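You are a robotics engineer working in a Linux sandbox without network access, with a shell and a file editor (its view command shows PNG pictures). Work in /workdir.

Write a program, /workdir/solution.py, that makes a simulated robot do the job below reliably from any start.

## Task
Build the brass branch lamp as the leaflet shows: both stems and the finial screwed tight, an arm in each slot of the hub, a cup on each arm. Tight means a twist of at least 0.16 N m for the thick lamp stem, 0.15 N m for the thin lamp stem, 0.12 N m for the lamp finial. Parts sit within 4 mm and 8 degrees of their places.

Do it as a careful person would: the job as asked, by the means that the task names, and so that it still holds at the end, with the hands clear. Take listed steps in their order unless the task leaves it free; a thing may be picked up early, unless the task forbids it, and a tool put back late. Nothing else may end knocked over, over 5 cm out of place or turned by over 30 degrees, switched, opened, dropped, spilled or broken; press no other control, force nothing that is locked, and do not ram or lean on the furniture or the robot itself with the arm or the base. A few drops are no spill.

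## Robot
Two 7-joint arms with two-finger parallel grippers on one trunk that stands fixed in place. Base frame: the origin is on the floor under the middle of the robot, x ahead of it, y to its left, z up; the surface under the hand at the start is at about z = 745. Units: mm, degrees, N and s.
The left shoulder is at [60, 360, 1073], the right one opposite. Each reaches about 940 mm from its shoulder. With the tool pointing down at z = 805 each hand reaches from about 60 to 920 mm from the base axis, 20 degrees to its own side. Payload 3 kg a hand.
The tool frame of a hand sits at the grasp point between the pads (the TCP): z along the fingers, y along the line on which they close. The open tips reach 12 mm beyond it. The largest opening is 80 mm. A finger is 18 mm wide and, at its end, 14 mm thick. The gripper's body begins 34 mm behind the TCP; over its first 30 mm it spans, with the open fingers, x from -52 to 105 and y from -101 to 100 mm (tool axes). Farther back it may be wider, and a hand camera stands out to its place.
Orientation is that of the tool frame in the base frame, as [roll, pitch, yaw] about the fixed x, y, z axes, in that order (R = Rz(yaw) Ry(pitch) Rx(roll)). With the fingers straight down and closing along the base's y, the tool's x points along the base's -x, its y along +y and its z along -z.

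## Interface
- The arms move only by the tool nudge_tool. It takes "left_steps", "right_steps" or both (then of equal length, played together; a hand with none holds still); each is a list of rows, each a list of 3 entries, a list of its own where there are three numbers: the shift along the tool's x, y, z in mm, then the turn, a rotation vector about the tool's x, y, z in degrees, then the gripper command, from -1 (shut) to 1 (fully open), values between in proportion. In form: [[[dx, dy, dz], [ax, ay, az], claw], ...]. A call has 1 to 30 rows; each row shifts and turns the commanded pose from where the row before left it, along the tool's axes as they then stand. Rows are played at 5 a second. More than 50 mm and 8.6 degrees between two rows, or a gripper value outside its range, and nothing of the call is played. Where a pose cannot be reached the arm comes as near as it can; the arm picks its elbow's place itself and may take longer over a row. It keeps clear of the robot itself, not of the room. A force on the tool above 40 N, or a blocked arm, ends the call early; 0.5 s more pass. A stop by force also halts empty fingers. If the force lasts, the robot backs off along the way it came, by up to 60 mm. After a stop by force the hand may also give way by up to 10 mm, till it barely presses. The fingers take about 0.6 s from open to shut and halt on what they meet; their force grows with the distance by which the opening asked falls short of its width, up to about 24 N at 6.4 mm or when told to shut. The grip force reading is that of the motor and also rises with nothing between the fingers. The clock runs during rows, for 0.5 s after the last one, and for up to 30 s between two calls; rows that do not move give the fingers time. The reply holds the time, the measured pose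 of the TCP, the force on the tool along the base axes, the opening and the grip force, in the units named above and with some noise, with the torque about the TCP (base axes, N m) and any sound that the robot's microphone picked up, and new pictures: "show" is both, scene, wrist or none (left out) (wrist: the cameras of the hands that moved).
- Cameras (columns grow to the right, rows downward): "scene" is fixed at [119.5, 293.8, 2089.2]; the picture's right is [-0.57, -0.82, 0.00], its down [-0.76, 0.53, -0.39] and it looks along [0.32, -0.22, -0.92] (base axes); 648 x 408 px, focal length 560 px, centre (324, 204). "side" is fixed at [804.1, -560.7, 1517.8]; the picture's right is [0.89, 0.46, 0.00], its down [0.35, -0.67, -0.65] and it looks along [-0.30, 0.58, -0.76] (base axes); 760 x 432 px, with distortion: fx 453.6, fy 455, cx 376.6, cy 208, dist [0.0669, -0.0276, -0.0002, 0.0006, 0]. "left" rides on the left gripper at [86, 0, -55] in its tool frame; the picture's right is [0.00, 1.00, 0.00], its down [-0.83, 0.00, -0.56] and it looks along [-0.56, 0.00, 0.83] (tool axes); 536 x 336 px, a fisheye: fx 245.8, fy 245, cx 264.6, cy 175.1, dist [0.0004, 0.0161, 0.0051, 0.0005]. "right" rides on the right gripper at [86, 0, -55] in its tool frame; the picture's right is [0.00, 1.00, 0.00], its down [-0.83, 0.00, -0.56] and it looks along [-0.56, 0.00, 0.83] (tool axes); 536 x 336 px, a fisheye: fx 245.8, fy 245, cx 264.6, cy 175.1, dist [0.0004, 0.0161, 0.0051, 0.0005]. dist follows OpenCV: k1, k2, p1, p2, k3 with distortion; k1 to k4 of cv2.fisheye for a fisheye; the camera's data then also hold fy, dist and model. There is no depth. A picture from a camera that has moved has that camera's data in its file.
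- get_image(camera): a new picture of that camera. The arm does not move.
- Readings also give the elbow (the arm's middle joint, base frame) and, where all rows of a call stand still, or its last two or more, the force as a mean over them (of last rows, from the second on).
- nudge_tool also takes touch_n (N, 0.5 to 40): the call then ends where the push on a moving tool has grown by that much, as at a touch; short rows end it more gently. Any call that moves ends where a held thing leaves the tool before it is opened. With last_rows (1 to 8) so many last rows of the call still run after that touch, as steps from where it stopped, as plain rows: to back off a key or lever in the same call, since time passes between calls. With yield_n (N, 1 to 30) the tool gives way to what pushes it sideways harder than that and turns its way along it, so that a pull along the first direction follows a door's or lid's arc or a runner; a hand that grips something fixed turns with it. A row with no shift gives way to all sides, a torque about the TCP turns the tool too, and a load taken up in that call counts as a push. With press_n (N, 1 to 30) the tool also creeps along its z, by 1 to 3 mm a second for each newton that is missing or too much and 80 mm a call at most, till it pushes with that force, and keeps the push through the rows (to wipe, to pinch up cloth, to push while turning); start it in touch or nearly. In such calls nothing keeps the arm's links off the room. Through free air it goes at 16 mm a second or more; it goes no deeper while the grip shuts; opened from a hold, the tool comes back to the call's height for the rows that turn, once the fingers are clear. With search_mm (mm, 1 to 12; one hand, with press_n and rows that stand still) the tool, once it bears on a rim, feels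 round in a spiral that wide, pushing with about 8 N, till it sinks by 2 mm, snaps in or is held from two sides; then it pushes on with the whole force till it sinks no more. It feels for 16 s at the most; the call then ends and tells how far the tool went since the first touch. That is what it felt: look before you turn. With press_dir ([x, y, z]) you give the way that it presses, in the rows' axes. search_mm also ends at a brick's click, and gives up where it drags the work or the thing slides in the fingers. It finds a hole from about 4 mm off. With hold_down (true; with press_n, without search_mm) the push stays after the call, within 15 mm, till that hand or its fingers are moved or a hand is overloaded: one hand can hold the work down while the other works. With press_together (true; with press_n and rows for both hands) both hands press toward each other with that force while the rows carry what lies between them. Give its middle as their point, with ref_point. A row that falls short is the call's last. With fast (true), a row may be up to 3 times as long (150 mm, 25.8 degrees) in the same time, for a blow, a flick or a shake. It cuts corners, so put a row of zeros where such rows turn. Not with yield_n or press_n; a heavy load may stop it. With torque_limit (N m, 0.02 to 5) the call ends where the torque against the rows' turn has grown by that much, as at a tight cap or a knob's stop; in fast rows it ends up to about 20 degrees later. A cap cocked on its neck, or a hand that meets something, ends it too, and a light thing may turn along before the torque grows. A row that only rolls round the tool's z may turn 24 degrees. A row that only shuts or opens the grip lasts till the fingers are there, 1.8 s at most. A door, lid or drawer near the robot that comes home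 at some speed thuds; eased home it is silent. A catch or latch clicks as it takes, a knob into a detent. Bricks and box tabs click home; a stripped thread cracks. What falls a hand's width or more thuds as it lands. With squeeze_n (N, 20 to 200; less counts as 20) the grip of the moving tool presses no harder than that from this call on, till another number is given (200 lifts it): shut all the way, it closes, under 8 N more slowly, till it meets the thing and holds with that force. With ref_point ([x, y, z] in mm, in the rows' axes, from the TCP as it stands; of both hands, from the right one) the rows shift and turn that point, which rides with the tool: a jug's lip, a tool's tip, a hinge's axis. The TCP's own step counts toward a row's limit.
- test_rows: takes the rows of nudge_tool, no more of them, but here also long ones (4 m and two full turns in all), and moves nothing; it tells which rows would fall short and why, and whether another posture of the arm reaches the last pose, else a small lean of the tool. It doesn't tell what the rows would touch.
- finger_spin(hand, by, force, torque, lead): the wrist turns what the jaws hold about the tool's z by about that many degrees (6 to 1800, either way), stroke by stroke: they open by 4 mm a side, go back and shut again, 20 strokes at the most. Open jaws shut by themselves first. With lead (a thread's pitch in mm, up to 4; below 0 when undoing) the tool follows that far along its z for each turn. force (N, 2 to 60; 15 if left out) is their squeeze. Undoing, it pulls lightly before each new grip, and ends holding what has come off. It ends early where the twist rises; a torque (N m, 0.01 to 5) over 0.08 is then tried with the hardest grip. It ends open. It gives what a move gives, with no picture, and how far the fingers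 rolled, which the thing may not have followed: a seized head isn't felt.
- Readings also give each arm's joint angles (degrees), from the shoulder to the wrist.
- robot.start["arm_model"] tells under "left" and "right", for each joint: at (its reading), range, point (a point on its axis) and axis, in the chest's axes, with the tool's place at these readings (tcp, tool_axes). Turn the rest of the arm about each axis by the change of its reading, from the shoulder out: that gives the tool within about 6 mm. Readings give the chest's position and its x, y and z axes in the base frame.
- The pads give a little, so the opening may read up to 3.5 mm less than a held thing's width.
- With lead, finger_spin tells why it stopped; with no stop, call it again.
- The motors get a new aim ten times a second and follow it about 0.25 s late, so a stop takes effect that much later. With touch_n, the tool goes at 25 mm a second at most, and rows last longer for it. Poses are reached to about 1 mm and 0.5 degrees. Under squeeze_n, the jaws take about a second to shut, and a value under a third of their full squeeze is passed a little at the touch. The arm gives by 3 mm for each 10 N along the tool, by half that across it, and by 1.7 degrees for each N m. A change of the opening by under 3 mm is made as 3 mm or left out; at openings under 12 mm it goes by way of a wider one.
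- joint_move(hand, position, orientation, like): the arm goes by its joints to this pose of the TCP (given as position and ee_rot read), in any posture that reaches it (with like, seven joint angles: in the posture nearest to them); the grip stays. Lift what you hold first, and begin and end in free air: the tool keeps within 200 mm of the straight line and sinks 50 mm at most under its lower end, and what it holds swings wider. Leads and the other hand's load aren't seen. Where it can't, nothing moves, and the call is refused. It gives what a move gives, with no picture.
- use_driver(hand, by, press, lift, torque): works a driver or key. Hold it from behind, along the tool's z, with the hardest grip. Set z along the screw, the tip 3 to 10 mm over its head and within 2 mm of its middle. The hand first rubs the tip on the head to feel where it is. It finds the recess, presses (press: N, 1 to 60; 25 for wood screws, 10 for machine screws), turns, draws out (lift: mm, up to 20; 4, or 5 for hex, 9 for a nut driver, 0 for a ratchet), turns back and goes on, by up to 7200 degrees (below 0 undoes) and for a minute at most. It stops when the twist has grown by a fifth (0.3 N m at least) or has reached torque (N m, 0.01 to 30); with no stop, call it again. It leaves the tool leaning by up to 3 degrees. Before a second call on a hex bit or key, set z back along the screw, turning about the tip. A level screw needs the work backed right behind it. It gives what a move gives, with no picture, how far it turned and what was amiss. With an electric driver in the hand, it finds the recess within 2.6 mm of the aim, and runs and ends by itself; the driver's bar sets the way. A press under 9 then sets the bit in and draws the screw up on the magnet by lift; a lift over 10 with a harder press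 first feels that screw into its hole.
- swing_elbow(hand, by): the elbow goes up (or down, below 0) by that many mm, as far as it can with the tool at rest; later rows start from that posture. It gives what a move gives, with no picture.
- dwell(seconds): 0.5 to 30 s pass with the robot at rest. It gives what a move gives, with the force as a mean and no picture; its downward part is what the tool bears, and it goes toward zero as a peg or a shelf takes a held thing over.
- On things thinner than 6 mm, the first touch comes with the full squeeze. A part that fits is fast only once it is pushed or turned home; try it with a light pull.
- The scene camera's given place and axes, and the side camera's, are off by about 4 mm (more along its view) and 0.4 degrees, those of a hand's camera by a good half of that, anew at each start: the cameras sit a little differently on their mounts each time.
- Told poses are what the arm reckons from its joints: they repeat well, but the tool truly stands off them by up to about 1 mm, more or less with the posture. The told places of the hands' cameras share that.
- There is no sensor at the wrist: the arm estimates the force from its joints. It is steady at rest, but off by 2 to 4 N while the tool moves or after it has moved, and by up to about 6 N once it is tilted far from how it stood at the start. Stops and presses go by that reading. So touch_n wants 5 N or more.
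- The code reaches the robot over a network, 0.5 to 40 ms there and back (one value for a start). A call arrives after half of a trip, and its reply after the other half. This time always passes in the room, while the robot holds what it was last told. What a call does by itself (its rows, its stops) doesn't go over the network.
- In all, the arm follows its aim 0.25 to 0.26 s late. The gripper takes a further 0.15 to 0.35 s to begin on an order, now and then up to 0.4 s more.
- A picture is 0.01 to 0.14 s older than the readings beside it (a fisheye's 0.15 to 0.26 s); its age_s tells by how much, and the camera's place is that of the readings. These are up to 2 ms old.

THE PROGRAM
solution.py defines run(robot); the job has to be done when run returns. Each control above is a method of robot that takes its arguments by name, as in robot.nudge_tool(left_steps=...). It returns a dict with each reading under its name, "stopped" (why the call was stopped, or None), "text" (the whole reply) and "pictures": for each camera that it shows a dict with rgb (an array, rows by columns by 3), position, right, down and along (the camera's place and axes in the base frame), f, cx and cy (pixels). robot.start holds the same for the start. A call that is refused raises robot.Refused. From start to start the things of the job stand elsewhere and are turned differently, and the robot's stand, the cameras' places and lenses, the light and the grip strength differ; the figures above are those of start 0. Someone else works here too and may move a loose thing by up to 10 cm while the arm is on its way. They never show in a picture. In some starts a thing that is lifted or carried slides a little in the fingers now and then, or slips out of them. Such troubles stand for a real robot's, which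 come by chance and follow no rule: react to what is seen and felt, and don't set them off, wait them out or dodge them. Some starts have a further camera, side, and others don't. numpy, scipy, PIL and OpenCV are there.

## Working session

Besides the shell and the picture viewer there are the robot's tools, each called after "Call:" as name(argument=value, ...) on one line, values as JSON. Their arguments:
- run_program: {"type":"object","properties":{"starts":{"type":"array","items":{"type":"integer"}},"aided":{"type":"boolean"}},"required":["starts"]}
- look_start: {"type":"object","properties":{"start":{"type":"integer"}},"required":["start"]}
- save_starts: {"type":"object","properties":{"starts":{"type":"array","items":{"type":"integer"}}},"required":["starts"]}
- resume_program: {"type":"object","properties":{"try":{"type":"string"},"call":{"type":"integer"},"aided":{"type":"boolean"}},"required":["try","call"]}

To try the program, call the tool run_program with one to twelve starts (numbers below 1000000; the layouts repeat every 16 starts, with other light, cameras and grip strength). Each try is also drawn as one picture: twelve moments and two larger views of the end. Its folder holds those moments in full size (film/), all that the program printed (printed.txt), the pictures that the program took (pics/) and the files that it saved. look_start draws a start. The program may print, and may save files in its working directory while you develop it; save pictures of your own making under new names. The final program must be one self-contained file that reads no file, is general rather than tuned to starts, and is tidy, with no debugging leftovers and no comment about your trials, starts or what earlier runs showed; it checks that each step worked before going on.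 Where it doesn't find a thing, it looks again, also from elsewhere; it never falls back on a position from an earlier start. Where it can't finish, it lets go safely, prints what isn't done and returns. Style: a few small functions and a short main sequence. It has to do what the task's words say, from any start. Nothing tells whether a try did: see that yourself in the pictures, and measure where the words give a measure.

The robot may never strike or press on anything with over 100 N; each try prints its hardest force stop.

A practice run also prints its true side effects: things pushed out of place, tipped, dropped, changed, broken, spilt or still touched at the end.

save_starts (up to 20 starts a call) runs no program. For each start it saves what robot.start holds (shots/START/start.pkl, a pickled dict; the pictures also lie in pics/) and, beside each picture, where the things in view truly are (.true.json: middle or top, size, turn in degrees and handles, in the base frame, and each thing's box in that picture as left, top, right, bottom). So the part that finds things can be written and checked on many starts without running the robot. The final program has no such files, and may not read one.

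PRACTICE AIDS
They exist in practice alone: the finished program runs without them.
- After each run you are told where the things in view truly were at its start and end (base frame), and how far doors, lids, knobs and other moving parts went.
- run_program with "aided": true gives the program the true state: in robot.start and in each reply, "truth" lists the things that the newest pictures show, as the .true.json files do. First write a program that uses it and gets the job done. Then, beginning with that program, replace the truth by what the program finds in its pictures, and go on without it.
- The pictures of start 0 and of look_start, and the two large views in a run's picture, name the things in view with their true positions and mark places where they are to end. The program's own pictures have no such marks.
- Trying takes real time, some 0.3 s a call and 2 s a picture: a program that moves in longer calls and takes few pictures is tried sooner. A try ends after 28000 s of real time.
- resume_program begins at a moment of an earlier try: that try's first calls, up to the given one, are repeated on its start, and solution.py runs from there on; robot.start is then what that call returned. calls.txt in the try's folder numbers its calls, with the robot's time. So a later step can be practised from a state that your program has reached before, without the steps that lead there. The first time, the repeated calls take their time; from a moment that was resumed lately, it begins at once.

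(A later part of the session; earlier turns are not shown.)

Call:
run_program(starts=[1,2,4,6,7,8,11,12,13,14,15,9])

```text
start 1: the program ran to its end; ended at 16 s after 9 calls; force stops 0; side effects: none; picture: runs/010_start1/film.png
truly, at the start (base frame, mm): slotted lamp hub middle [765.0, -100.0, 764.0], turned -170.0 degrees; lamp arm middle [545.0, 289.0, 767.0], turned 162.0 degrees; lamp arm middle [548.0, 217.0, 758.0], turned -156.0 degrees; lamp arm middle [520.0, 75.0, 756.0], turned 17.0 degrees; lamp arm middle [716.0, 277.0, 776.0], turned -90.0 degrees; lamp arm middle [790.0, 281.0, 758.0], turned -119.0 degrees; wick cup middle [516.0, -134.0, 766.0], turned -103.0 degrees; wick cup middle [744.0, -269.0, 766.0], turned 166.0 degrees; wick cup middle [536.0, -44.0, 766.0], turned 116.0 degrees; wick cup middle [529.0, -271.0, 766.0], turned -35.0 degrees; wick cup middle [621.0, -284.0, 766.0], turned -29.0 degrees; top dish middle [562.0, 411.0, 765.0], turned 157.0 degrees; thick lamp stem middle [612.0, -179.0, 770.0], turned 131.0 degrees; thin lamp stem middle [675.0, -120.0, 765.0], turned -57.0 degrees; lamp finial middle [603.0, -79.0, 765.0], turned 67.0 degrees; lamp foot middle [691.0, 79.0, 773.0], turned -90.0 degrees
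truly, at the end (base frame, mm): slotted lamp hub middle [765.0, -100.0, 764.0], turned -170.0 degrees; lamp arm middle [545.0, 289.0, 767.0], turned 162.0 degrees; lamp arm middle [548.0, 217.0, 758.0], turned -156.0 degrees; lamp arm middle [520.0, 75.0, 756.0], turned 17.0 degrees; lamp arm middle [716.0, 277.0, 776.0], turned -90.0 degrees; lamp arm middle [790.0, 281.0, 758.0], turned -119.0 degrees; wick cup middle [516.0, -134.0, 766.0], turned -103.0 degrees; wick cup middle [744.0, -269.0, 766.0], turned 166.0 degrees; wick cup middle [536.0, -44.0, 766.0], turned 116.0 degrees; wick cup middle [529.0, -271.0, 766.0], turned -35.0 degrees; wick cup middle [621.0, -284.0, 766.0], turned -29.0 degrees; top dish middle [562.0, 411.0, 765.0], turned 157.0 degrees; thick lamp stem middle [612.0, -179.0, 770.0], turned 131.0 degrees; thin lamp stem middle [675.0, -120.0, 765.0], turned -57.0 degrees; lamp finial middle [603.0, -79.0, 765.0], turned 67.0 degrees; lamp foot middle [691.0, 79.0, 773.0], turned -90.0 degrees
board [ 512. -320.  753.] [828. 476. 753.] 670.0 78.0
2.2 None [-0.61 -0.5   0.  ] [ 0.59  0.4  -0.2 ] ['right', 'left']
3.7 None [ 0.07 -0.1   0.17] [0.27 0.3  0.47] ['right', 'left']
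5.7 None [ 0.67  0.   -0.03] [0.67 0.8  0.07] ['right', 'left']
7.2 None [-0.31 -0.1  -0.2 ] [0.49 0.3  0.  ] ['right', 'left']
8.8 None [ 0.   0.2 -0.7] [-0.3 -0.4  0.6] ['right', 'left']
10.5 None [-0.4  0.6 -0.8] [ 0.4  0.3 -0.1] ['right', 'left']
12.2 None [ 0.1  0.1 -0.5] [0.5 0.1 0. ] ['right', 'left']
14.0 None [-0.1  0.4 -0.6] [ 0.4  0.2 -0.1] ['right', 'left']
15.9 None [-0.1  0.3 -0.6] [ 0.5  0.1 -0.2] ['right', 'left']
real 28.175402402877808

start 2: the program ran to its end; ended at 16 s after 9 calls; force stops 0; side effects: none; picture: runs/010_start2/film.png
truly, at the start (base frame, mm): slotted lamp hub middle [524.0, -46.0, 764.0], turned -16.0 degrees; lamp arm middle [524.0, 382.0, 755.0], turned -123.0 degrees; lamp arm middle [543.0, 177.0, 758.0], turned -135.0 degrees; lamp arm middle [661.0, 327.0, 776.0], turned -90.0 degrees; lamp arm middle [716.0, 327.0, 776.0], turned -90.0 degrees; lamp arm middle [586.0, 261.0, 758.0], turned -147.0 degrees; wick cup middle [514.0, -148.0, 766.0], turned -5.0 degrees; wick cup middle [739.0, -238.0, 766.0], turned 48.0 degrees; wick cup middle [761.0, -1.0, 766.0], turned 45.0 degrees; wick cup middle [746.0, -144.0, 766.0], turned 47.0 degrees; wick cup middle [666.0, -225.0, 766.0], turned -86.0 degrees; top dish middle [599.0, 495.0, 765.0], turned -148.0 degrees; thick lamp stem middle [533.0, -212.0, 770.0], turned 53.0 degrees; thin lamp stem middle [663.0, -46.0, 765.0], turned 154.0 degrees; lamp finial middle [622.0, -6.0, 765.0], turned -130.0 degrees; green parts board middle [671.0, 129.0, 759.0], turned -90.0 degrees
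truly, at the end (base frame, mm): slotted lamp hub middle [524.0, -46.0, 764.0], turned -16.0 degrees; lamp arm middle [524.0, 382.0, 755.0], turned -123.0 degrees; lamp arm middle [543.0, 177.0, 758.0], turned -135.0 degrees; lamp arm middle [661.0, 327.0, 776.0], turned -90.0 degrees; lamp arm middle [716.0, 327.0, 776.0], turned -90.0 degrees; lamp arm middle [586.0, 261.0, 758.0], turned -147.0 degrees; wick cup middle [514.0, -148.0, 766.0], turned -5.0 degrees; wick cup middle [739.0, -238.0, 766.0], turned 48.0 degrees; wick cup middle [761.0, -1.0, 766.0], turned 45.0 degrees; wick cup middle [746.0, -144.0, 766.0], turned 47.0 degrees; wick cup middle [666.0, -225.0, 766.0], turned -86.0 degrees; top dish middle [599.0, 495.0, 765.0], turned -148.0 degrees; thick lamp stem middle [533.0, -212.0, 770.0], turned 53.0 degrees; thin lamp stem middle [663.0, -46.0, 765.0], turned 154.0 degrees; lamp finial middle [622.0, -6.0, 765.0], turned -130.0 degrees; lamp foot middle [691.0, 129.0, 773.0], turned -90.0 degrees
board [ 512. -264.  753.] [824. 520. 753.] 668.0 128.0
2.0 None [-0.11  0.   -0.4 ] [ 0.09  0.5  -0.2 ] ['right', 'left']
3.5 None [ 0.17  0.3  -0.23] [-0.43  0.    0.17] ['right', 'left']
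5.4 None [ 0.07 -0.1  -0.83] [-0.33  0.5  -0.03] ['right', 'left']
7.0 None [-0.11  0.5  -0.7 ] [-0.11  0.8   0.2 ] ['right', 'left']
8.5 None [-0.8  0.4 -0.1] [-0.5  0.4  0.6] ['right', 'left']
10.2 None [-0.8  0.7 -0.2] [-0.6  0.3  0.5] ['right', 'left']
12.0 None [-0.9  0.3 -0.2] [-0.3  0.2  0.1] ['right', 'left']
13.7 None [-0.3  0.6 -0.3] [-0.2  0.5  0.2] ['right', 'left']
15.6 None [-0.3  0.5 -0.3] [-0.2  0.6  0.2] ['right', 'left']
real 27.461974382400513

start 4: the program ran to its end; ended at 16 s after 9 calls; force stops 0; side effects: none; picture: runs/010_start4/film.png
truly, at the start (base frame, mm): slotted lamp hub middle [597.0, -61.0, 764.0], turned 156.0 degrees; lamp arm middle [417.0, 283.0, 758.0], turned 120.0 degrees; lamp arm middle [486.0, 315.0, 778.0], turned 176.0 degrees; lamp arm middle [634.0, 333.0, 774.0], turned -40.0 degrees; lamp arm middle [462.0, 246.0, 758.0], turned -95.0 degrees; lamp arm middle [486.0, 149.0, 758.0], turned -150.0 degrees; wick cup middle [426.0, -167.0, 766.0], turned -157.0 degrees; wick cup middle [542.0, -149.0, 766.0], turned 69.0 degrees; wick cup middle [661.0, -164.0, 766.0], turned 123.0 degrees; wick cup middle [501.0, -271.0, 766.0], turned -90.0 degrees; wick cup middle [553.0, -232.0, 766.0], turned -76.0 degrees; top dish middle [522.0, 389.0, 765.0], turned 82.0 degrees; thick lamp stem middle [614.0, -272.0, 770.0], turned -52.0 degrees; thin lamp stem middle [531.0, -111.0, 800.0], turned -90.0 degrees; lamp finial middle [429.0, -47.0, 765.0], turned -178.0 degrees; lamp leaflet middle [839.0, 113.0, 878.0], turned -91.0 degrees
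truly, at the end (base frame, mm): slotted lamp hub middle [597.0, -61.0, 764.0], turned 156.0 degrees; lamp arm middle [417.0, 283.0, 758.0], turned 120.0 degrees; lamp arm middle [486.0, 315.0, 778.0], turned 176.0 degrees; lamp arm middle [634.0, 333.0, 774.0], turned -40.0 degrees; lamp arm middle [462.0, 246.0, 758.0], turned -95.0 degrees; lamp arm middle [486.0, 149.0, 758.0], turned -150.0 degrees; wick cup middle [426.0, -167.0, 766.0], turned -157.0 degrees; wick cup middle [542.0, -149.0, 766.0], turned 69.0 degrees; wick cup middle [661.0, -164.0, 766.0], turned 123.0 degrees; wick cup middle [501.0, -271.0, 766.0], turned -90.0 degrees; wick cup middle [553.0, -232.0, 766.0], turned -76.0 degrees; top dish middle [522.0, 389.0, 765.0], turned 82.0 degrees; thick lamp stem middle [614.0, -272.0, 770.0], turned -52.0 degrees; thin lamp stem middle [531.0, -111.0, 800.0], turned -90.0 degrees; lamp finial middle [429.0, -47.0, 765.0], turned -178.0 degrees; lamp foot middle [591.0, 79.0, 773.0], turned -90.0 degrees
board [ 412. -316.  753.] [724.   470.36 753.  ] 568.0 77.17799999999988
2.0 None [-0.31 -0.38 -0.4 ] [-0.01 -0.18 -0.1 ] ['right', 'left']
3.5 None [-0.33  0.22 -0.13] [ 0.27 -0.18  0.47] ['right', 'left']
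5.4 None [-0.43  0.22 -0.23] [0.07 0.72 0.37] ['right', 'left']
6.9 None [-0.31 -0.38  0.4 ] [-0.11  0.02  0.5 ] ['right', 'left']
8.4 None [-0.2  -0.28 -0.1 ] [-0.3   0.02  0.6 ] ['right', 'left']
10.1 None [-0.1  -0.18 -0.3 ] [ 0.    0.02 -0.2 ] ['right', 'left']
11.8 None [-0.1   0.62 -0.1 ] [-0.1   0.32  0.2 ] ['right', 'left']
13.6 None [ 0.    0.32 -0.1 ] [0.1  0.12 0.2 ] ['right', 'left']
15.5 None [ 0.    0.32 -0.1 ] [0.1  0.12 0.2 ] ['right', 'left']
real 25.49908757209778

start 6: the program ran to its end; ended at 15 s after 9 calls; force stops 0; side effects: none; picture: runs/010_start6/film.png
truly, at the start (base frame, mm): slotted lamp hub middle [651.0, -122.0, 764.0], turned 92.0 degrees; lamp arm middle [458.0, 125.0, 754.0], turned -1.0 degrees; lamp arm middle [695.0, 320.0, 758.0], turned -4.0 degrees; lamp arm middle [474.0, 53.0, 758.0], turned -85.0 degrees; lamp arm middle [666.0, 227.0, 776.0], turned -90.0 degrees; lamp arm middle [721.0, 227.0, 776.0], turned -90.0 degrees; wick cup middle [462.0, -206.0, 766.0], turned 14.0 degrees; wick cup middle [591.0, -241.0, 766.0], turned -90.0 degrees; wick cup middle [703.0, -220.0, 766.0], turned 149.0 degrees; wick cup middle [472.0, -297.0, 766.0], turned -138.0 degrees; wick cup middle [631.0, -321.0, 766.0], turned -90.0 degrees; top dish middle [510.0, 380.0, 765.0], turned -16.0 degrees; thick lamp stem middle [555.0, -292.0, 770.0], turned 100.0 degrees; thin lamp stem middle [676.0, -336.0, 765.0], turned 110.0 degrees; lamp finial middle [525.0, -177.0, 765.0], turned 56.0 degrees; lamp foot middle [641.0, 29.0, 773.0], turned -90.0 degrees
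truly, at the end (base frame, mm): slotted lamp hub middle [651.0, -122.0, 764.0], turned 92.0 degrees; lamp arm middle [458.0, 125.0, 754.0], turned -1.0 degrees; lamp arm middle [695.0, 320.0, 758.0], turned -4.0 degrees; lamp arm middle [474.0, 53.0, 758.0], turned -85.0 degrees; lamp arm middle [666.0, 227.0, 776.0], turned -90.0 degrees; lamp arm middle [721.0, 227.0, 776.0], turned -90.0 degrees; wick cup middle [462.0, -206.0, 766.0], turned 14.0 degrees; wick cup middle [591.0, -241.0, 766.0], turned -90.0 degrees; wick cup middle [703.0, -220.0, 766.0], turned 149.0 degrees; wick cup middle [472.0, -297.0, 766.0], turned -138.0 degrees; wick cup middle [631.0, -321.0, 766.0], turned -90.0 degrees; top dish middle [510.0, 380.0, 765.0], turned -16.0 degrees; thick lamp stem middle [555.0, -292.0, 770.0], turned 100.0 degrees; thin lamp stem middle [676.0, -336.0, 765.0], turned 110.0 degrees; lamp finial middle [525.0, -177.0, 765.0], turned 56.0 degrees; lamp foot middle [641.0, 29.0, 773.0], turned -90.0 degrees
board [ 464. -364.  753.] [776. 416. 753.] 620.0 26.0
1.8 None [-0.31  0.2   0.3 ] [-0.11  0.3  -0.1 ] ['right', 'left']
3.3 None [0.57 0.4  0.47] [ 0.37 -0.2  -0.03] ['right', 'left']
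5.2 None [0.37 0.4  0.17] [ 0.47 -0.4   0.07] ['right', 'left']
6.8 None [0.19 0.3  0.5 ] [ 0.19  0.1  -0.1 ] ['right', 'left']
8.3 None [0.4 0.4 0.1] [-0.2 -0.6  0. ] ['right', 'left']
10.0 None [ 0.5  0.4 -0.1] [-0.1 -0.1  0.1] ['right', 'left']
11.8 None [ 0.4  0.1 -0.2] [-0.2 -0.5 -0.2] ['right', 'left']
13.5 None [0.3 0.  0. ] [ 0.  -0.3 -0.1] ['right', 'left']
15.4 None [ 0.3 -0.1  0.1] [ 0.  -0.4 -0.1] ['right', 'left']
real 28.44183611869812

start 7: the program ran to its end; ended at 16 s after 9 calls; force stops 0; side effects: none; picture: runs/010_start7/film.png
truly, at the start (base frame, mm): slotted lamp hub middle [707.0, -79.0, 764.0], turned 45.0 degrees; lamp arm middle [514.0, 225.0, 755.0], turned 36.0 degrees; lamp arm middle [606.0, 277.0, 776.0], turned -90.0 degrees; lamp arm middle [528.0, 177.0, 758.0], turned -99.0 degrees; lamp arm middle [798.0, 431.0, 758.0], turned -140.0 degrees; lamp arm middle [814.0, 264.0, 758.0], turned 117.0 degrees; wick cup middle [535.0, -194.0, 766.0], turned 92.0 degrees; wick cup middle [641.0, -191.0, 766.0], turned -90.0 degrees; wick cup middle [729.0, -166.0, 766.0], turned -25.0 degrees; wick cup middle [564.0, -288.0, 766.0], turned 163.0 degrees; wick cup middle [689.0, -289.0, 766.0], turned -6.0 degrees; top dish middle [578.0, 436.0, 765.0], turned 50.0 degrees; thick lamp stem middle [637.0, -234.0, 770.0], turned 91.0 degrees; thin lamp stem middle [605.0, -42.0, 765.0], turned 45.0 degrees; lamp finial middle [609.0, -101.0, 765.0], turned 141.0 degrees; lamp foot middle [691.0, 79.0, 773.0], turned -90.0 degrees
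truly, at the end (base frame, mm): slotted lamp hub middle [707.0, -79.0, 764.0], turned 45.0 degrees; lamp arm middle [514.0, 225.0, 755.0], turned 36.0 degrees; lamp arm middle [606.0, 277.0, 776.0], turned -90.0 degrees; lamp arm middle [528.0, 177.0, 758.0], turned -99.0 degrees; lamp arm middle [798.0, 431.0, 758.0], turned -140.0 degrees; lamp arm middle [814.0, 264.0, 758.0], turned 117.0 degrees; wick cup middle [535.0, -194.0, 766.0], turned 92.0 degrees; wick cup middle [641.0, -191.0, 766.0], turned -90.0 degrees; wick cup middle [729.0, -166.0, 766.0], turned -25.0 degrees; wick cup middle [564.0, -288.0, 766.0], turned 163.0 degrees; wick cup middle [689.0, -289.0, 766.0], turned -6.0 degrees; top dish middle [578.0, 436.0, 765.0], turned 50.0 degrees; thick lamp stem middle [637.0, -234.0, 770.0], turned 91.0 degrees; thin lamp stem middle [605.0, -42.0, 765.0], turned 45.0 degrees; lamp finial middle [609.0, -101.0, 765.0], turned 141.0 degrees; lamp foot middle [691.0, 79.0, 773.0], turned -90.0 degrees
board [ 512. -316.  753.] [820. 468. 753.] 666.0 76.0
2.0 None [-0.31  0.1  -0.3 ] [0.29 0.   0.  ] ['right', 'left']
3.5 None [-0.03  0.2   0.07] [0.57 0.4  0.07] ['right', 'left']
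5.5 None [0.07 0.6  0.17] [0.17 0.7  0.17] ['right', 'left']
7.0 None [-0.61  0.7   0.1 ] [0.39 0.   0.8 ] ['right', 'left']
8.6 None [0.  1.  0.2] [-0.2  0.   0.1] ['right', 'left']
10.3 None [-0.3  0.5  0.3] [ 0.5  0.1 -0.1] ['right', 'left']
12.1 None [0.  0.1 0.4] [0.6 0.1 0.1] ['right', 'left']
13.8 None [-0.2  0.1 -0.2] [0.5 0.1 0. ] ['right', 'left']
15.9 None [-0.2  0.1  0. ] [0.5 0.1 0.1] ['right', 'left']
real 29.88015103340149

start 8: the program ran to its end; ended at 16 s after 9 calls; force stops 0; side effects: none; picture: runs/010_start8/film.png
truly, at the start (base frame, mm): slotted lamp hub middle [705.0, -218.0, 764.0], turned -171.0 degrees; lamp arm middle [465.0, 149.0, 756.0], turned 46.0 degrees; lamp arm middle [739.0, 364.0, 758.0], turned -91.0 degrees; lamp arm middle [517.0, 7.0, 758.0], turned 171.0 degrees; lamp arm middle [487.0, 117.0, 757.0], turned 44.0 degrees; lamp arm middle [721.0, 227.0, 776.0], turned -90.0 degrees; wick cup middle [554.0, -148.0, 766.0], turned -20.0 degrees; wick cup middle [504.0, -332.0, 766.0], turned 49.0 degrees; wick cup middle [462.0, -162.0, 766.0], turned -106.0 degrees; wick cup middle [471.0, -231.0, 766.0], turned -87.0 degrees; wick cup middle [631.0, -321.0, 766.0], turned -90.0 degrees; top dish middle [539.0, 379.0, 765.0], turned -36.0 degrees; thick lamp stem middle [521.0, -101.0, 798.0], turned -90.0 degrees; thin lamp stem middle [673.0, -346.0, 765.0], turned 0.0 degrees; lamp finial middle [580.0, -225.0, 765.0], turned 82.0 degrees; lamp foot middle [641.0, 29.0, 773.0], turned -90.0 degrees
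truly, at the end (base frame, mm): slotted lamp hub middle [705.0, -218.0, 764.0], turned -171.0 degrees; lamp arm middle [465.0, 149.0, 756.0], turned 46.0 degrees; lamp arm middle [739.0, 364.0, 758.0], turned -91.0 degrees; lamp arm middle [517.0, 7.0, 758.0], turned 171.0 degrees; lamp arm middle [487.0, 117.0, 757.0], turned 44.0 degrees; lamp arm middle [721.0, 227.0, 776.0], turned -90.0 degrees; wick cup middle [554.0, -148.0, 766.0], turned -20.0 degrees; wick cup middle [504.0, -332.0, 766.0], turned 49.0 degrees; wick cup middle [462.0, -162.0, 766.0], turned -106.0 degrees; wick cup middle [471.0, -231.0, 766.0], turned -87.0 degrees; wick cup middle [631.0, -321.0, 766.0], turned -90.0 degrees; top dish middle [539.0, 379.0, 765.0], turned -36.0 degrees; thick lamp stem middle [521.0, -101.0, 798.0], turned -90.0 degrees; thin lamp stem middle [673.0, -346.0, 765.0], turned 0.0 degrees; lamp finial middle [580.0, -225.0, 765.0], turned 82.0 degrees; lamp foot middle [641.0, 29.0, 773.0], turned -90.0 degrees
board [ 464. -368.  753.] [772. 408. 753.] 618.0 20.0
1.8 None [-0.01  0.4  -0.2 ] [-0.11  0.3  -0.6 ] ['right', 'left']
3.3 None [-0.33 -0.3   0.67] [ 0.47 -0.2   0.07] ['right', 'left']
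5.2 None [ 0.37 -0.1  -0.33] [ 0.17  0.5  -0.33] ['right', 'left']
6.8 None [0.09 0.3  0.1 ] [ 0.39  0.   -0.4 ] ['right', 'left']
8.3 None [ 0.   0.4 -0.2] [-0.4 -0.1  0.3] ['right', 'left']
10.1 None [ 0.1  0.3 -0.1] [ 0.3  0.2 -0.6] ['right', 'left']
11.8 None [ 0.1  0.3 -0.1] [0.3 0.4 0. ] ['right', 'left']
13.6 None [ 0.2  0.  -0.1] [ 0.4  0.2 -0.1] ['right', 'left']
15.9 None [ 0.2 -0.1  0. ] [ 0.4  0.1 -0.1] ['right', 'left']
real 24.919453859329224

start 11: the program ran to its end; ended at 16 s after 9 calls; force stops 0; side effects: none; picture: runs/010_start11/film.png
truly, at the start (base frame, mm): slotted lamp hub middle [718.0, -152.0, 764.0], turned -67.0 degrees; lamp arm middle [513.0, 274.0, 756.0], turned 84.0 degrees; lamp arm middle [540.0, 214.0, 767.0], turned -133.0 degrees; lamp arm middle [518.0, 143.0, 756.0], turned -4.0 degrees; lamp arm middle [716.0, 227.0, 776.0], turned -90.0 degrees; lamp arm middle [771.0, 227.0, 776.0], turned -90.0 degrees; wick cup middle [523.0, -169.0, 766.0], turned 80.0 degrees; wick cup middle [654.0, -304.0, 766.0], turned -161.0 degrees; wick cup middle [762.0, -234.0, 766.0], turned -127.0 degrees; wick cup middle [567.0, -323.0, 766.0], turned 65.0 degrees; wick cup middle [752.0, -315.0, 766.0], turned 125.0 degrees; top dish middle [596.0, 366.0, 765.0], turned -111.0 degrees; thick lamp stem middle [571.0, -101.0, 798.0], turned -90.0 degrees; thin lamp stem middle [631.0, -161.0, 800.0], turned -90.0 degrees; lamp finial middle [612.0, -92.0, 765.0], turned 39.0 degrees; lamp foot middle [691.0, 29.0, 773.0], turned -90.0 degrees
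truly, at the end (base frame, mm): slotted lamp hub middle [718.0, -152.0, 764.0], turned -67.0 degrees; lamp arm middle [513.0, 274.0, 756.0], turned 84.0 degrees; lamp arm middle [540.0, 214.0, 767.0], turned -133.0 degrees; lamp arm middle [518.0, 143.0, 756.0], turned -4.0 degrees; lamp arm middle [716.0, 227.0, 776.0], turned -90.0 degrees; lamp arm middle [771.0, 227.0, 776.0], turned -90.0 degrees; wick cup middle [523.0, -169.0, 766.0], turned 80.0 degrees; wick cup middle [654.0, -304.0, 766.0], turned -161.0 degrees; wick cup middle [762.0, -234.0, 766.0], turned -127.0 degrees; wick cup middle [567.0, -323.0, 766.0], turned 65.0 degrees; wick cup middle [752.0, -315.0, 766.0], turned 125.0 degrees; top dish middle [596.0, 366.0, 765.0], turned -111.0 degrees; thick lamp stem middle [571.0, -101.0, 798.0], turned -90.0 degrees; thin lamp stem middle [631.0, -161.0, 800.0], turned -90.0 degrees; lamp finial middle [612.0, -92.0, 765.0], turned 39.0 degrees; lamp foot middle [691.0, 29.0, 773.0], turned -90.0 degrees
board [ 512. -364.  753.] [824. 420. 753.] 668.0 28.0
2.2 None [-0.01 -0.3  -0.1 ] [ 0.19 -0.4  -0.6 ] ['right', 'left']
3.7 None [-0.03 -0.3   0.87] [-0.13 -0.5  -0.23] ['right', 'left']
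5.7 None [0.17 0.1  0.17] [-0.33 -0.1  -0.23] ['right', 'left']
7.2 None [-0.11 -0.2   0.3 ] [-0.01  0.1   0.3 ] ['right', 'left']
8.7 None [ 0.   0.  -0.2] [-0.1 -0.3 -0.3] ['right', 'left']
10.5 None [-0.1 -0.1 -0.1] [ 0.  -0.4 -0.1] ['right', 'left']
12.2 None [0.3 0.2 0.2] [-0.3 -0.2  0.2] ['right', 'left']
13.9 None [ 0.3 -0.3  0.2] [-0.4 -0.1  0. ] ['right', 'left']
16.3 None [ 0.3 -0.3  0.3] [-0.4  0.   0. ] ['right', 'left']
real 30.028191566467285

start 12: the program ran to its end; ended at 16 s after 9 calls; force stops 0; side effects: none; picture: runs/010_start12/film.png
truly, at the start (base frame, mm): slotted lamp hub middle [592.0, -41.0, 764.0], turned 166.0 degrees; lamp arm middle [459.0, 142.0, 758.0], turned -123.0 degrees; lamp arm middle [424.0, 320.0, 757.0], turned -25.0 degrees; lamp arm middle [561.0, 327.0, 776.0], turned -90.0 degrees; lamp arm middle [616.0, 327.0, 776.0], turned -90.0 degrees; lamp arm middle [690.0, 358.0, 767.0], turned -125.0 degrees; wick cup middle [540.0, -160.0, 766.0], turned 67.0 degrees; wick cup middle [417.0, -212.0, 766.0], turned -157.0 degrees; wick cup middle [667.0, -230.0, 766.0], turned 128.0 degrees; wick cup middle [499.0, -233.0, 766.0], turned 134.0 degrees; wick cup middle [630.0, -153.0, 766.0], turned -54.0 degrees; top dish middle [524.0, 452.0, 765.0], turned -154.0 degrees; thick lamp stem middle [475.0, 0.0, 770.0], turned 66.0 degrees; thin lamp stem middle [674.0, -64.0, 765.0], turned 12.0 degrees; lamp finial middle [444.0, -73.0, 765.0], turned 37.0 degrees; lamp leaflet middle [841.0, 193.0, 878.0], turned -89.0 degrees
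truly, at the end (base frame, mm): slotted lamp hub middle [592.0, -41.0, 764.0], turned 166.0 degrees; lamp arm middle [459.0, 142.0, 758.0], turned -123.0 degrees; lamp arm middle [424.0, 320.0, 757.0], turned -25.0 degrees; lamp arm middle [561.0, 327.0, 776.0], turned -90.0 degrees; lamp arm middle [616.0, 327.0, 776.0], turned -90.0 degrees; lamp arm middle [690.0, 358.0, 767.0], turned -125.0 degrees; wick cup middle [540.0, -160.0, 766.0], turned 67.0 degrees; wick cup middle [417.0, -212.0, 766.0], turned -157.0 degrees; wick cup middle [667.0, -230.0, 766.0], turned 128.0 degrees; wick cup middle [499.0, -233.0, 766.0], turned 134.0 degrees; wick cup middle [630.0, -153.0, 766.0], turned -54.0 degrees; top dish middle [524.0, 452.0, 765.0], turned -154.0 degrees; thick lamp stem middle [475.0, 0.0, 770.0], turned 66.0 degrees; thin lamp stem middle [674.0, -64.0, 765.0], turned 12.0 degrees; lamp finial middle [444.0, -73.0, 765.0], turned 37.0 degrees; lamp foot middle [591.0, 129.0, 773.0], turned -90.0 degrees
board [ 416. -260.  753.] [728. 520. 753.] 572.0 130.0
1.9 None [-0.41 -0.1   0.4 ] [-0.21 -0.5  -0.1 ] ['right', 'left']
3.5 None [-0.43  0.4   0.47] [ 0.37  0.4  -0.03] ['right', 'left']
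5.4 None [-0.53  0.2   0.47] [0.27 0.2  0.17] ['right', 'left']
7.0 None [-0.21  0.3   0.4 ] [-0.31  0.2  -0.1 ] ['right', 'left']
8.5 None [-0.6 -0.2  0.2] [-0.3  0.2 -0.1] ['right', 'left']
10.3 None [-0.1  0.3  0.2] [-0.2  0.3 -0.3] ['right', 'left']
12.0 None [-0.7  0.2  0.2] [-0.2  0.2 -0.1] ['right', 'left']
13.8 None [-0.7  0.3  0.3] [-0.1  0.2  0.1] ['right', 'left']
15.9 None [-0.7  0.3  0.4] [0.  0.2 0.1] ['right', 'left']
real 26.118648767471313

start 13: the program ran to its end; ended at 16 s after 9 calls; force stops 0; side effects: none; picture: runs/010_start13/film.png
truly, at the start (base frame, mm): slotted lamp hub middle [625.0, -1.0, 764.0], turned -25.0 degrees; lamp arm middle [565.0, 324.0, 758.0], turned 67.0 degrees; lamp arm middle [476.0, 140.0, 758.0], turned -51.0 degrees; lamp arm middle [536.0, 207.0, 758.0], turned 162.0 degrees; lamp arm middle [489.0, 466.0, 758.0], turned -56.0 degrees; lamp arm middle [693.0, 386.0, 758.0], turned -65.0 degrees; wick cup middle [465.0, -127.0, 766.0], turned -1.0 degrees; wick cup middle [591.0, -141.0, 766.0], turned -90.0 degrees; wick cup middle [703.0, -96.0, 766.0], turned -131.0 degrees; wick cup middle [546.0, -195.0, 766.0], turned -109.0 degrees; wick cup middle [692.0, -226.0, 766.0], turned -98.0 degrees; top dish middle [557.0, 472.0, 765.0], turned 73.0 degrees; thick lamp stem middle [497.0, 7.0, 770.0], turned 160.0 degrees; thin lamp stem middle [546.0, -56.0, 765.0], turned 61.0 degrees; lamp finial middle [634.0, -213.0, 765.0], turned -167.0 degrees; lamp foot middle [641.0, 129.0, 773.0], turned -90.0 degrees
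truly, at the end (base frame, mm): slotted lamp hub middle [625.0, -1.0, 764.0], turned -25.0 degrees; lamp arm middle [565.0, 324.0, 758.0], turned 67.0 degrees; lamp arm middle [476.0, 140.0, 758.0], turned -51.0 degrees; lamp arm middle [536.0, 207.0, 758.0], turned 162.0 degrees; lamp arm middle [489.0, 466.0, 758.0], turned -56.0 degrees; lamp arm middle [693.0, 386.0, 758.0], turned -65.0 degrees; wick cup middle [465.0, -127.0, 766.0], turned -1.0 degrees; wick cup middle [591.0, -141.0, 766.0], turned -90.0 degrees; wick cup middle [703.0, -96.0, 766.0], turned -131.0 degrees; wick cup middle [546.0, -195.0, 766.0], turned -109.0 degrees; wick cup middle [692.0, -226.0, 766.0], turned -98.0 degrees; top dish middle [557.0, 472.0, 765.0], turned 73.0 degrees; thick lamp stem middle [497.0, 7.0, 770.0], turned 160.0 degrees; thin lamp stem middle [546.0, -56.0, 765.0], turned 61.0 degrees; lamp finial middle [634.0, -213.0, 765.0], turned -167.0 degrees; lamp foot middle [641.0, 129.0, 773.0], turned -90.0 degrees
board [ 468. -268.  753.] [776. 516. 753.] 622.0 124.0
2.0 None [-0.01 -0.1   0.  ] [-0.21  0.   -0.2 ] ['right', 'left']
3.5 None [-0.23 -0.2   0.07] [ 0.07 -0.1   0.57] ['right', 'left']
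5.4 None [-0.33 -0.2   0.57] [-0.13  0.4  -0.03] ['right', 'left']
6.9 None [-0.01 -0.6  -0.1 ] [-0.21  0.    0.3 ] ['right', 'left']
8.5 None [-0.4 -0.3  0.2] [-0.4 -0.5  0.4] ['right', 'left']
10.2 None [-0.1  0.1  0.1] [-0.1  0.   0.1] ['right', 'left']
11.9 None [-0.4  0.  -0.1] [-0.2  0.5 -0.2] ['right', 'left']
13.7 None [-0.3 -0.2 -0.1] [-0.3 -0.3 -0.1] ['right', 'left']
15.6 None [-0.3 -0.3 -0.1] [-0.3 -0.3  0. ] ['right', 'left']
real 26.105424165725708

start 14: the program ran to its end; ended at 15 s after 9 calls; force stops 0; side effects: none; picture: runs/010_start14/film.png
truly, at the start (base frame, mm): slotted lamp hub middle [663.0, -46.0, 764.0], turned -65.0 degrees; lamp arm middle [420.0, 213.0, 767.0], turned 97.0 degrees; lamp arm middle [417.0, 132.0, 757.0], turned -57.0 degrees; lamp arm middle [518.0, 279.0, 758.0], turned 9.0 degrees; lamp arm middle [616.0, 277.0, 776.0], turned -90.0 degrees; lamp arm middle [671.0, 277.0, 776.0], turned -90.0 degrees; wick cup middle [440.0, -201.0, 766.0], turned -179.0 degrees; wick cup middle [574.0, -178.0, 766.0], turned 53.0 degrees; wick cup middle [659.0, -179.0, 766.0], turned 45.0 degrees; wick cup middle [475.0, -290.0, 766.0], turned 127.0 degrees; wick cup middle [581.0, -271.0, 766.0], turned -90.0 degrees; top dish middle [527.0, 398.0, 765.0], turned -27.0 degrees; thick lamp stem middle [516.0, -38.0, 770.0], turned -121.0 degrees; thin lamp stem middle [593.0, -110.0, 765.0], turned 38.0 degrees; lamp finial middle [664.0, -270.0, 765.0], turned 172.0 degrees; lamp foot middle [591.0, 79.0, 773.0], turned -90.0 degrees
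truly, at the end (base frame, mm): slotted lamp hub middle [663.0, -46.0, 764.0], turned -65.0 degrees; lamp arm middle [420.0, 213.0, 767.0], turned 97.0 degrees; lamp arm middle [417.0, 132.0, 757.0], turned -57.0 degrees; lamp arm middle [518.0, 279.0, 758.0], turned 9.0 degrees; lamp arm middle [616.0, 277.0, 776.0], turned -90.0 degrees; lamp arm middle [671.0, 277.0, 776.0], turned -90.0 degrees; wick cup middle [440.0, -201.0, 766.0], turned -179.0 degrees; wick cup middle [574.0, -178.0, 766.0], turned 53.0 degrees; wick cup middle [659.0, -179.0, 766.0], turned 45.0 degrees; wick cup middle [475.0, -290.0, 766.0], turned 127.0 degrees; wick cup middle [581.0, -271.0, 766.0], turned -90.0 degrees; top dish middle [527.0, 398.0, 765.0], turned -27.0 degrees; thick lamp stem middle [516.0, -38.0, 770.0], turned -121.0 degrees; thin lamp stem middle [593.0, -110.0, 765.0], turned 38.0 degrees; lamp finial middle [664.0, -270.0, 765.0], turned 172.0 degrees; lamp foot middle [591.0, 79.0, 773.0], turned -90.0 degrees
board [ 416. -316.  753.] [728. 472. 753.] 572.0 78.0
1.8 None [-0.41  0.1  -0.1 ] [ 0.09  0.3  -0.2 ] ['right', 'left']
3.3 None [-0.13  0.4  -0.03] [0.37 0.3  0.17] ['right', 'left']
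5.2 None [-0.03  0.3   0.37] [ 0.37  0.2  -0.53] ['right', 'left']
6.7 None [-0.01  0.6   0.6 ] [ 0.29  0.2  -0.2 ] ['right', 'left']
8.2 None [-0.4 -0.1 -0.2] [0.  0.3 0. ] ['right', 'left']
9.9 None [ 0.   0.9 -0.2] [0.1 0.7 0.1] ['right', 'left']
11.7 None [0.1 0.6 0. ] [ 0.  -0.2 -0.4] ['right', 'left']
13.4 None [0.1 0.2 0. ] [-0.1  0.3 -0.5] ['right', 'left']
15.5 None [0.1 0.2 0. ] [-0.1  0.3 -0.5] ['right', 'left']
real 29.11255979537964

start 15: the program ran to its end; ended at 16 s after 9 calls; force stops 0; side effects: none; picture: runs/010_start15/film.png
truly, at the start (base frame, mm): slotted lamp hub middle [585.0, -103.0, 764.0], turned 3.0 degrees; lamp arm middle [479.0, 161.0, 758.0], turned 134.0 degrees; lamp arm middle [556.0, 227.0, 776.0], turned -90.0 degrees; lamp arm middle [611.0, 227.0, 776.0], turned -90.0 degrees; lamp arm middle [688.0, 289.0, 758.0], turned 107.0 degrees; lamp arm middle [468.0, 116.0, 756.0], turned -27.0 degrees; wick cup middle [470.0, -339.0, 766.0], turned 165.0 degrees; wick cup middle [696.0, -239.0, 766.0], turned -109.0 degrees; wick cup middle [710.0, -164.0, 766.0], turned -8.0 degrees; wick cup middle [597.0, -183.0, 766.0], turned -97.0 degrees; wick cup middle [687.0, -323.0, 766.0], turned 55.0 degrees; top dish middle [591.0, 359.0, 765.0], turned -90.0 degrees; thick lamp stem middle [518.0, -178.0, 770.0], turned 127.0 degrees; thin lamp stem middle [628.0, -245.0, 765.0], turned 130.0 degrees; lamp finial middle [472.0, -276.0, 765.0], turned 104.0 degrees; lamp foot middle [641.0, 29.0, 773.0], turned -90.0 degrees
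truly, at the end (base frame, mm): slotted lamp hub middle [585.0, -103.0, 764.0], turned 3.0 degrees; lamp arm middle [479.0, 161.0, 758.0], turned 134.0 degrees; lamp arm middle [556.0, 227.0, 776.0], turned -90.0 degrees; lamp arm middle [611.0, 227.0, 776.0], turned -90.0 degrees; lamp arm middle [688.0, 289.0, 758.0], turned 107.0 degrees; lamp arm middle [468.0, 116.0, 756.0], turned -27.0 degrees; wick cup middle [470.0, -339.0, 766.0], turned 165.0 degrees; wick cup middle [696.0, -239.0, 766.0], turned -109.0 degrees; wick cup middle [710.0, -164.0, 766.0], turned -8.0 degrees; wick cup middle [597.0, -183.0, 766.0], turned -97.0 degrees; wick cup middle [687.0, -323.0, 766.0], turned 55.0 degrees; top dish middle [591.0, 359.0, 765.0], turned -90.0 degrees; thick lamp stem middle [518.0, -178.0, 770.0], turned 127.0 degrees; thin lamp stem middle [628.0, -245.0, 765.0], turned 130.0 degrees; lamp finial middle [472.0, -276.0, 765.0], turned 104.0 degrees; lamp foot middle [641.0, 29.0, 773.0], turned -90.0 degrees
board [ 464. -364.  753.] [776. 420. 753.] 620.0 28.0
1.8 None [-0.11  0.8   0.1 ] [ 0.39 -0.1   0.5 ] ['right', 'left']
3.3 None [ 0.17 -0.1   0.37] [ 0.47 -0.1   0.37] ['right', 'left']
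5.4 None [ 0.47  0.4  -0.33] [0.37 0.2  0.07] ['right', 'left']
6.9 None [-0.01  0.7   0.5 ] [0.29 0.9  0.8 ] ['right', 'left']
8.5 None [ 0.   0.6 -0.2] [-0.2 -0.3  0.2] ['right', 'left']
10.2 None [ 0.1  0.6 -0.2] [0.1 0.4 0.2] ['right', 'left']
11.9 None [-0.3  0.3 -0.3] [ 0.4 -0.1 -0.1] ['right', 'left']
13.7 None [ 0.   0.4 -0.2] [ 0.4  0.  -0.1] ['right', 'left']
15.8 None [ 0.   0.3 -0.2] [ 0.3 -0.1 -0.2] ['right', 'left']
real 28.785583972930908

start 9: the program ran to its end; ended at 16 s after 9 calls; force stops 0; side effects: none; picture: runs/010_start9/film.png
truly, at the start (base frame, mm): slotted lamp hub middle [741.0, -142.0, 764.0], turned -31.0 degrees; lamp arm middle [532.0, 168.0, 758.0], turned 127.0 degrees; lamp arm middle [606.0, 177.0, 776.0], turned -90.0 degrees; lamp arm middle [661.0, 177.0, 776.0], turned -90.0 degrees; lamp arm middle [716.0, 177.0, 776.0], turned -90.0 degrees; lamp arm middle [771.0, 177.0, 776.0], turned -90.0 degrees; wick cup middle [549.0, -309.0, 766.0], turned 79.0 degrees; wick cup middle [762.0, -351.0, 766.0], turned -88.0 degrees; wick cup middle [721.0, -291.0, 766.0], turned -90.0 degrees; wick cup middle [622.0, -287.0, 766.0], turned -107.0 degrees; wick cup middle [618.0, -142.0, 766.0], turned 170.0 degrees; top dish middle [627.0, 337.0, 765.0], turned -179.0 degrees; thick lamp stem middle [571.0, -151.0, 798.0], turned -90.0 degrees; thin lamp stem middle [603.0, -391.0, 765.0], turned 171.0 degrees; lamp finial middle [757.0, -300.0, 765.0], turned -148.0 degrees; green parts board middle [671.0, -21.0, 759.0], turned -90.0 degrees
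truly, at the end (base frame, mm): slotted lamp hub middle [741.0, -142.0, 764.0], turned -31.0 degrees; lamp arm middle [532.0, 168.0, 758.0], turned 127.0 degrees; lamp arm middle [606.0, 177.0, 776.0], turned -90.0 degrees; lamp arm middle [661.0, 177.0, 776.0], turned -90.0 degrees; lamp arm middle [716.0, 177.0, 776.0], turned -90.0 degrees; lamp arm middle [771.0, 177.0, 776.0], turned -90.0 degrees; wick cup middle [549.0, -309.0, 766.0], turned 79.0 degrees; wick cup middle [762.0, -351.0, 766.0], turned -88.0 degrees; wick cup middle [721.0, -291.0, 766.0], turned -90.0 degrees; wick cup middle [622.0, -287.0, 766.0], turned -107.0 degrees; wick cup middle [618.0, -142.0, 766.0], turned 170.0 degrees; top dish middle [627.0, 337.0, 765.0], turned -179.0 degrees; thick lamp stem middle [571.0, -151.0, 798.0], turned -90.0 degrees; thin lamp stem middle [603.0, -391.0, 765.0], turned 171.0 degrees; lamp finial middle [757.0, -300.0, 765.0], turned -148.0 degrees; lamp foot middle [691.0, -21.0, 773.0], turned -90.0 degrees
board [ 512. -412.  753.] [824. 368. 753.] 668.0 -22.0
2.0 None [-0.61  0.2  -0.1 ] [-0.01  0.1  -0.3 ] ['right', 'left']
3.5 None [0.47 0.5  0.47] [0.47 0.   0.37] ['right', 'left']
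5.5 None [0.37 0.2  0.07] [ 0.17  0.2  -0.23] ['right', 'left']
7.0 None [0.29 0.   0.2 ] [-0.01 -0.2  -0.2 ] ['right', 'left']
8.5 None [ 0.3  0.2 -0.1] [-0.5  0.1  0.1] ['right', 'left']
10.3 None [0.2 0.2 0.2] [ 0.   0.  -0.3] ['right', 'left']
12.0 None [-0.1  0.1  0.1] [ 0.  -0.1  0.1] ['right', 'left']
13.8 None [0.4 0.  0.2] [ 0.1 -0.1 -0.7] ['right', 'left']
15.7 None [ 0.5 -0.1  0.2] [ 0.  -0.3 -0.2] ['right', 'left']
real 27.867449045181274
```

```bash
cd /workdir; ls runs; grep -h -e real -e board runs/0[12]*/printed.txt | paste - -; ls -l --time-style=full-iso runs/0[12]*/printed.txt | cut -c30-
```

```text
002_start11
003_start0
004_start14
005_start14
006_start11
007_start11
008_start11
009_start11
010_start1
010_start11
010_start12
010_start13
010_start14
010_start15
010_start2
010_start4
010_start6
010_start7
010_start8
010_start9
board [ 512. -320.  753.] [828. 476. 753.] 670.0 78.0	real 28.175402402877808
board [ 512. -364.  753.] [824. 420. 753.] 668.0 28.0	real 30.028191566467285
board [ 416. -260.  753.] [728. 520. 753.] 572.0 130.0	real 26.118648767471313
board [ 468. -268.  753.] [776. 516. 753.] 622.0 124.0	real 26.105424165725708
board [ 416. -316.  753.] [728. 472. 753.] 572.0 78.0	real 29.11255979537964
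board [ 464. -364.  753.] [776. 420. 753.] 620.0 28.0	real 28.785583972930908
board [ 512. -264.  753.] [824. 520. 753.] 668.0 128.0	real 27.461974382400513
board [ 412. -316.  753.] [724.   470.36 753.  ] 568.0 77.17799999999988	real 25.49908757209778
board [ 464. -364.  753.] [776. 416. 753.] 620.0 26.0	real 28.44183611869812
board [ 512. -316.  753.] [820. 468. 753.] 666.0 76.0	real 29.88015103340149
board [ 464. -368.  753.] [772. 408. 753.] 618.0 20.0	real 24.919453859329224
board [ 512. -412.  753.] [824. 368. 753.] 668.0 -22.0	real 27.867449045181274
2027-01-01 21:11:25.508272678 +0000 runs/010_start1/printed.txt
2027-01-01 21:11:01.880271814 +0000 runs/010_start11/printed.txt
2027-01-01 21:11:44.984273390 +0000 runs/010_start12/printed.txt
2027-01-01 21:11:47.252273472 +0000 runs/010_start13/printed.txt
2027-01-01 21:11:25.308272670 +0000 runs/010_start14/printed.txt
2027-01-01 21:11:00.588271767 +0000 runs/010_start15/printed.txt
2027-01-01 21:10:59.252271718 +0000 runs/010_start2/printed.txt
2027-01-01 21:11:43.984273353 +0000 runs/010_start4/printed.txt
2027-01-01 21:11:22.132272554 +0000 runs/010_start6/printed.txt
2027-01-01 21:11:01.876271814 +0000 runs/010_start7/printed.txt
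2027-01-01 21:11:45.060273392 +0000 runs/010_start8/printed.txt
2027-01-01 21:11:20.584272498 +0000 runs/010_start9/printed.txt
```

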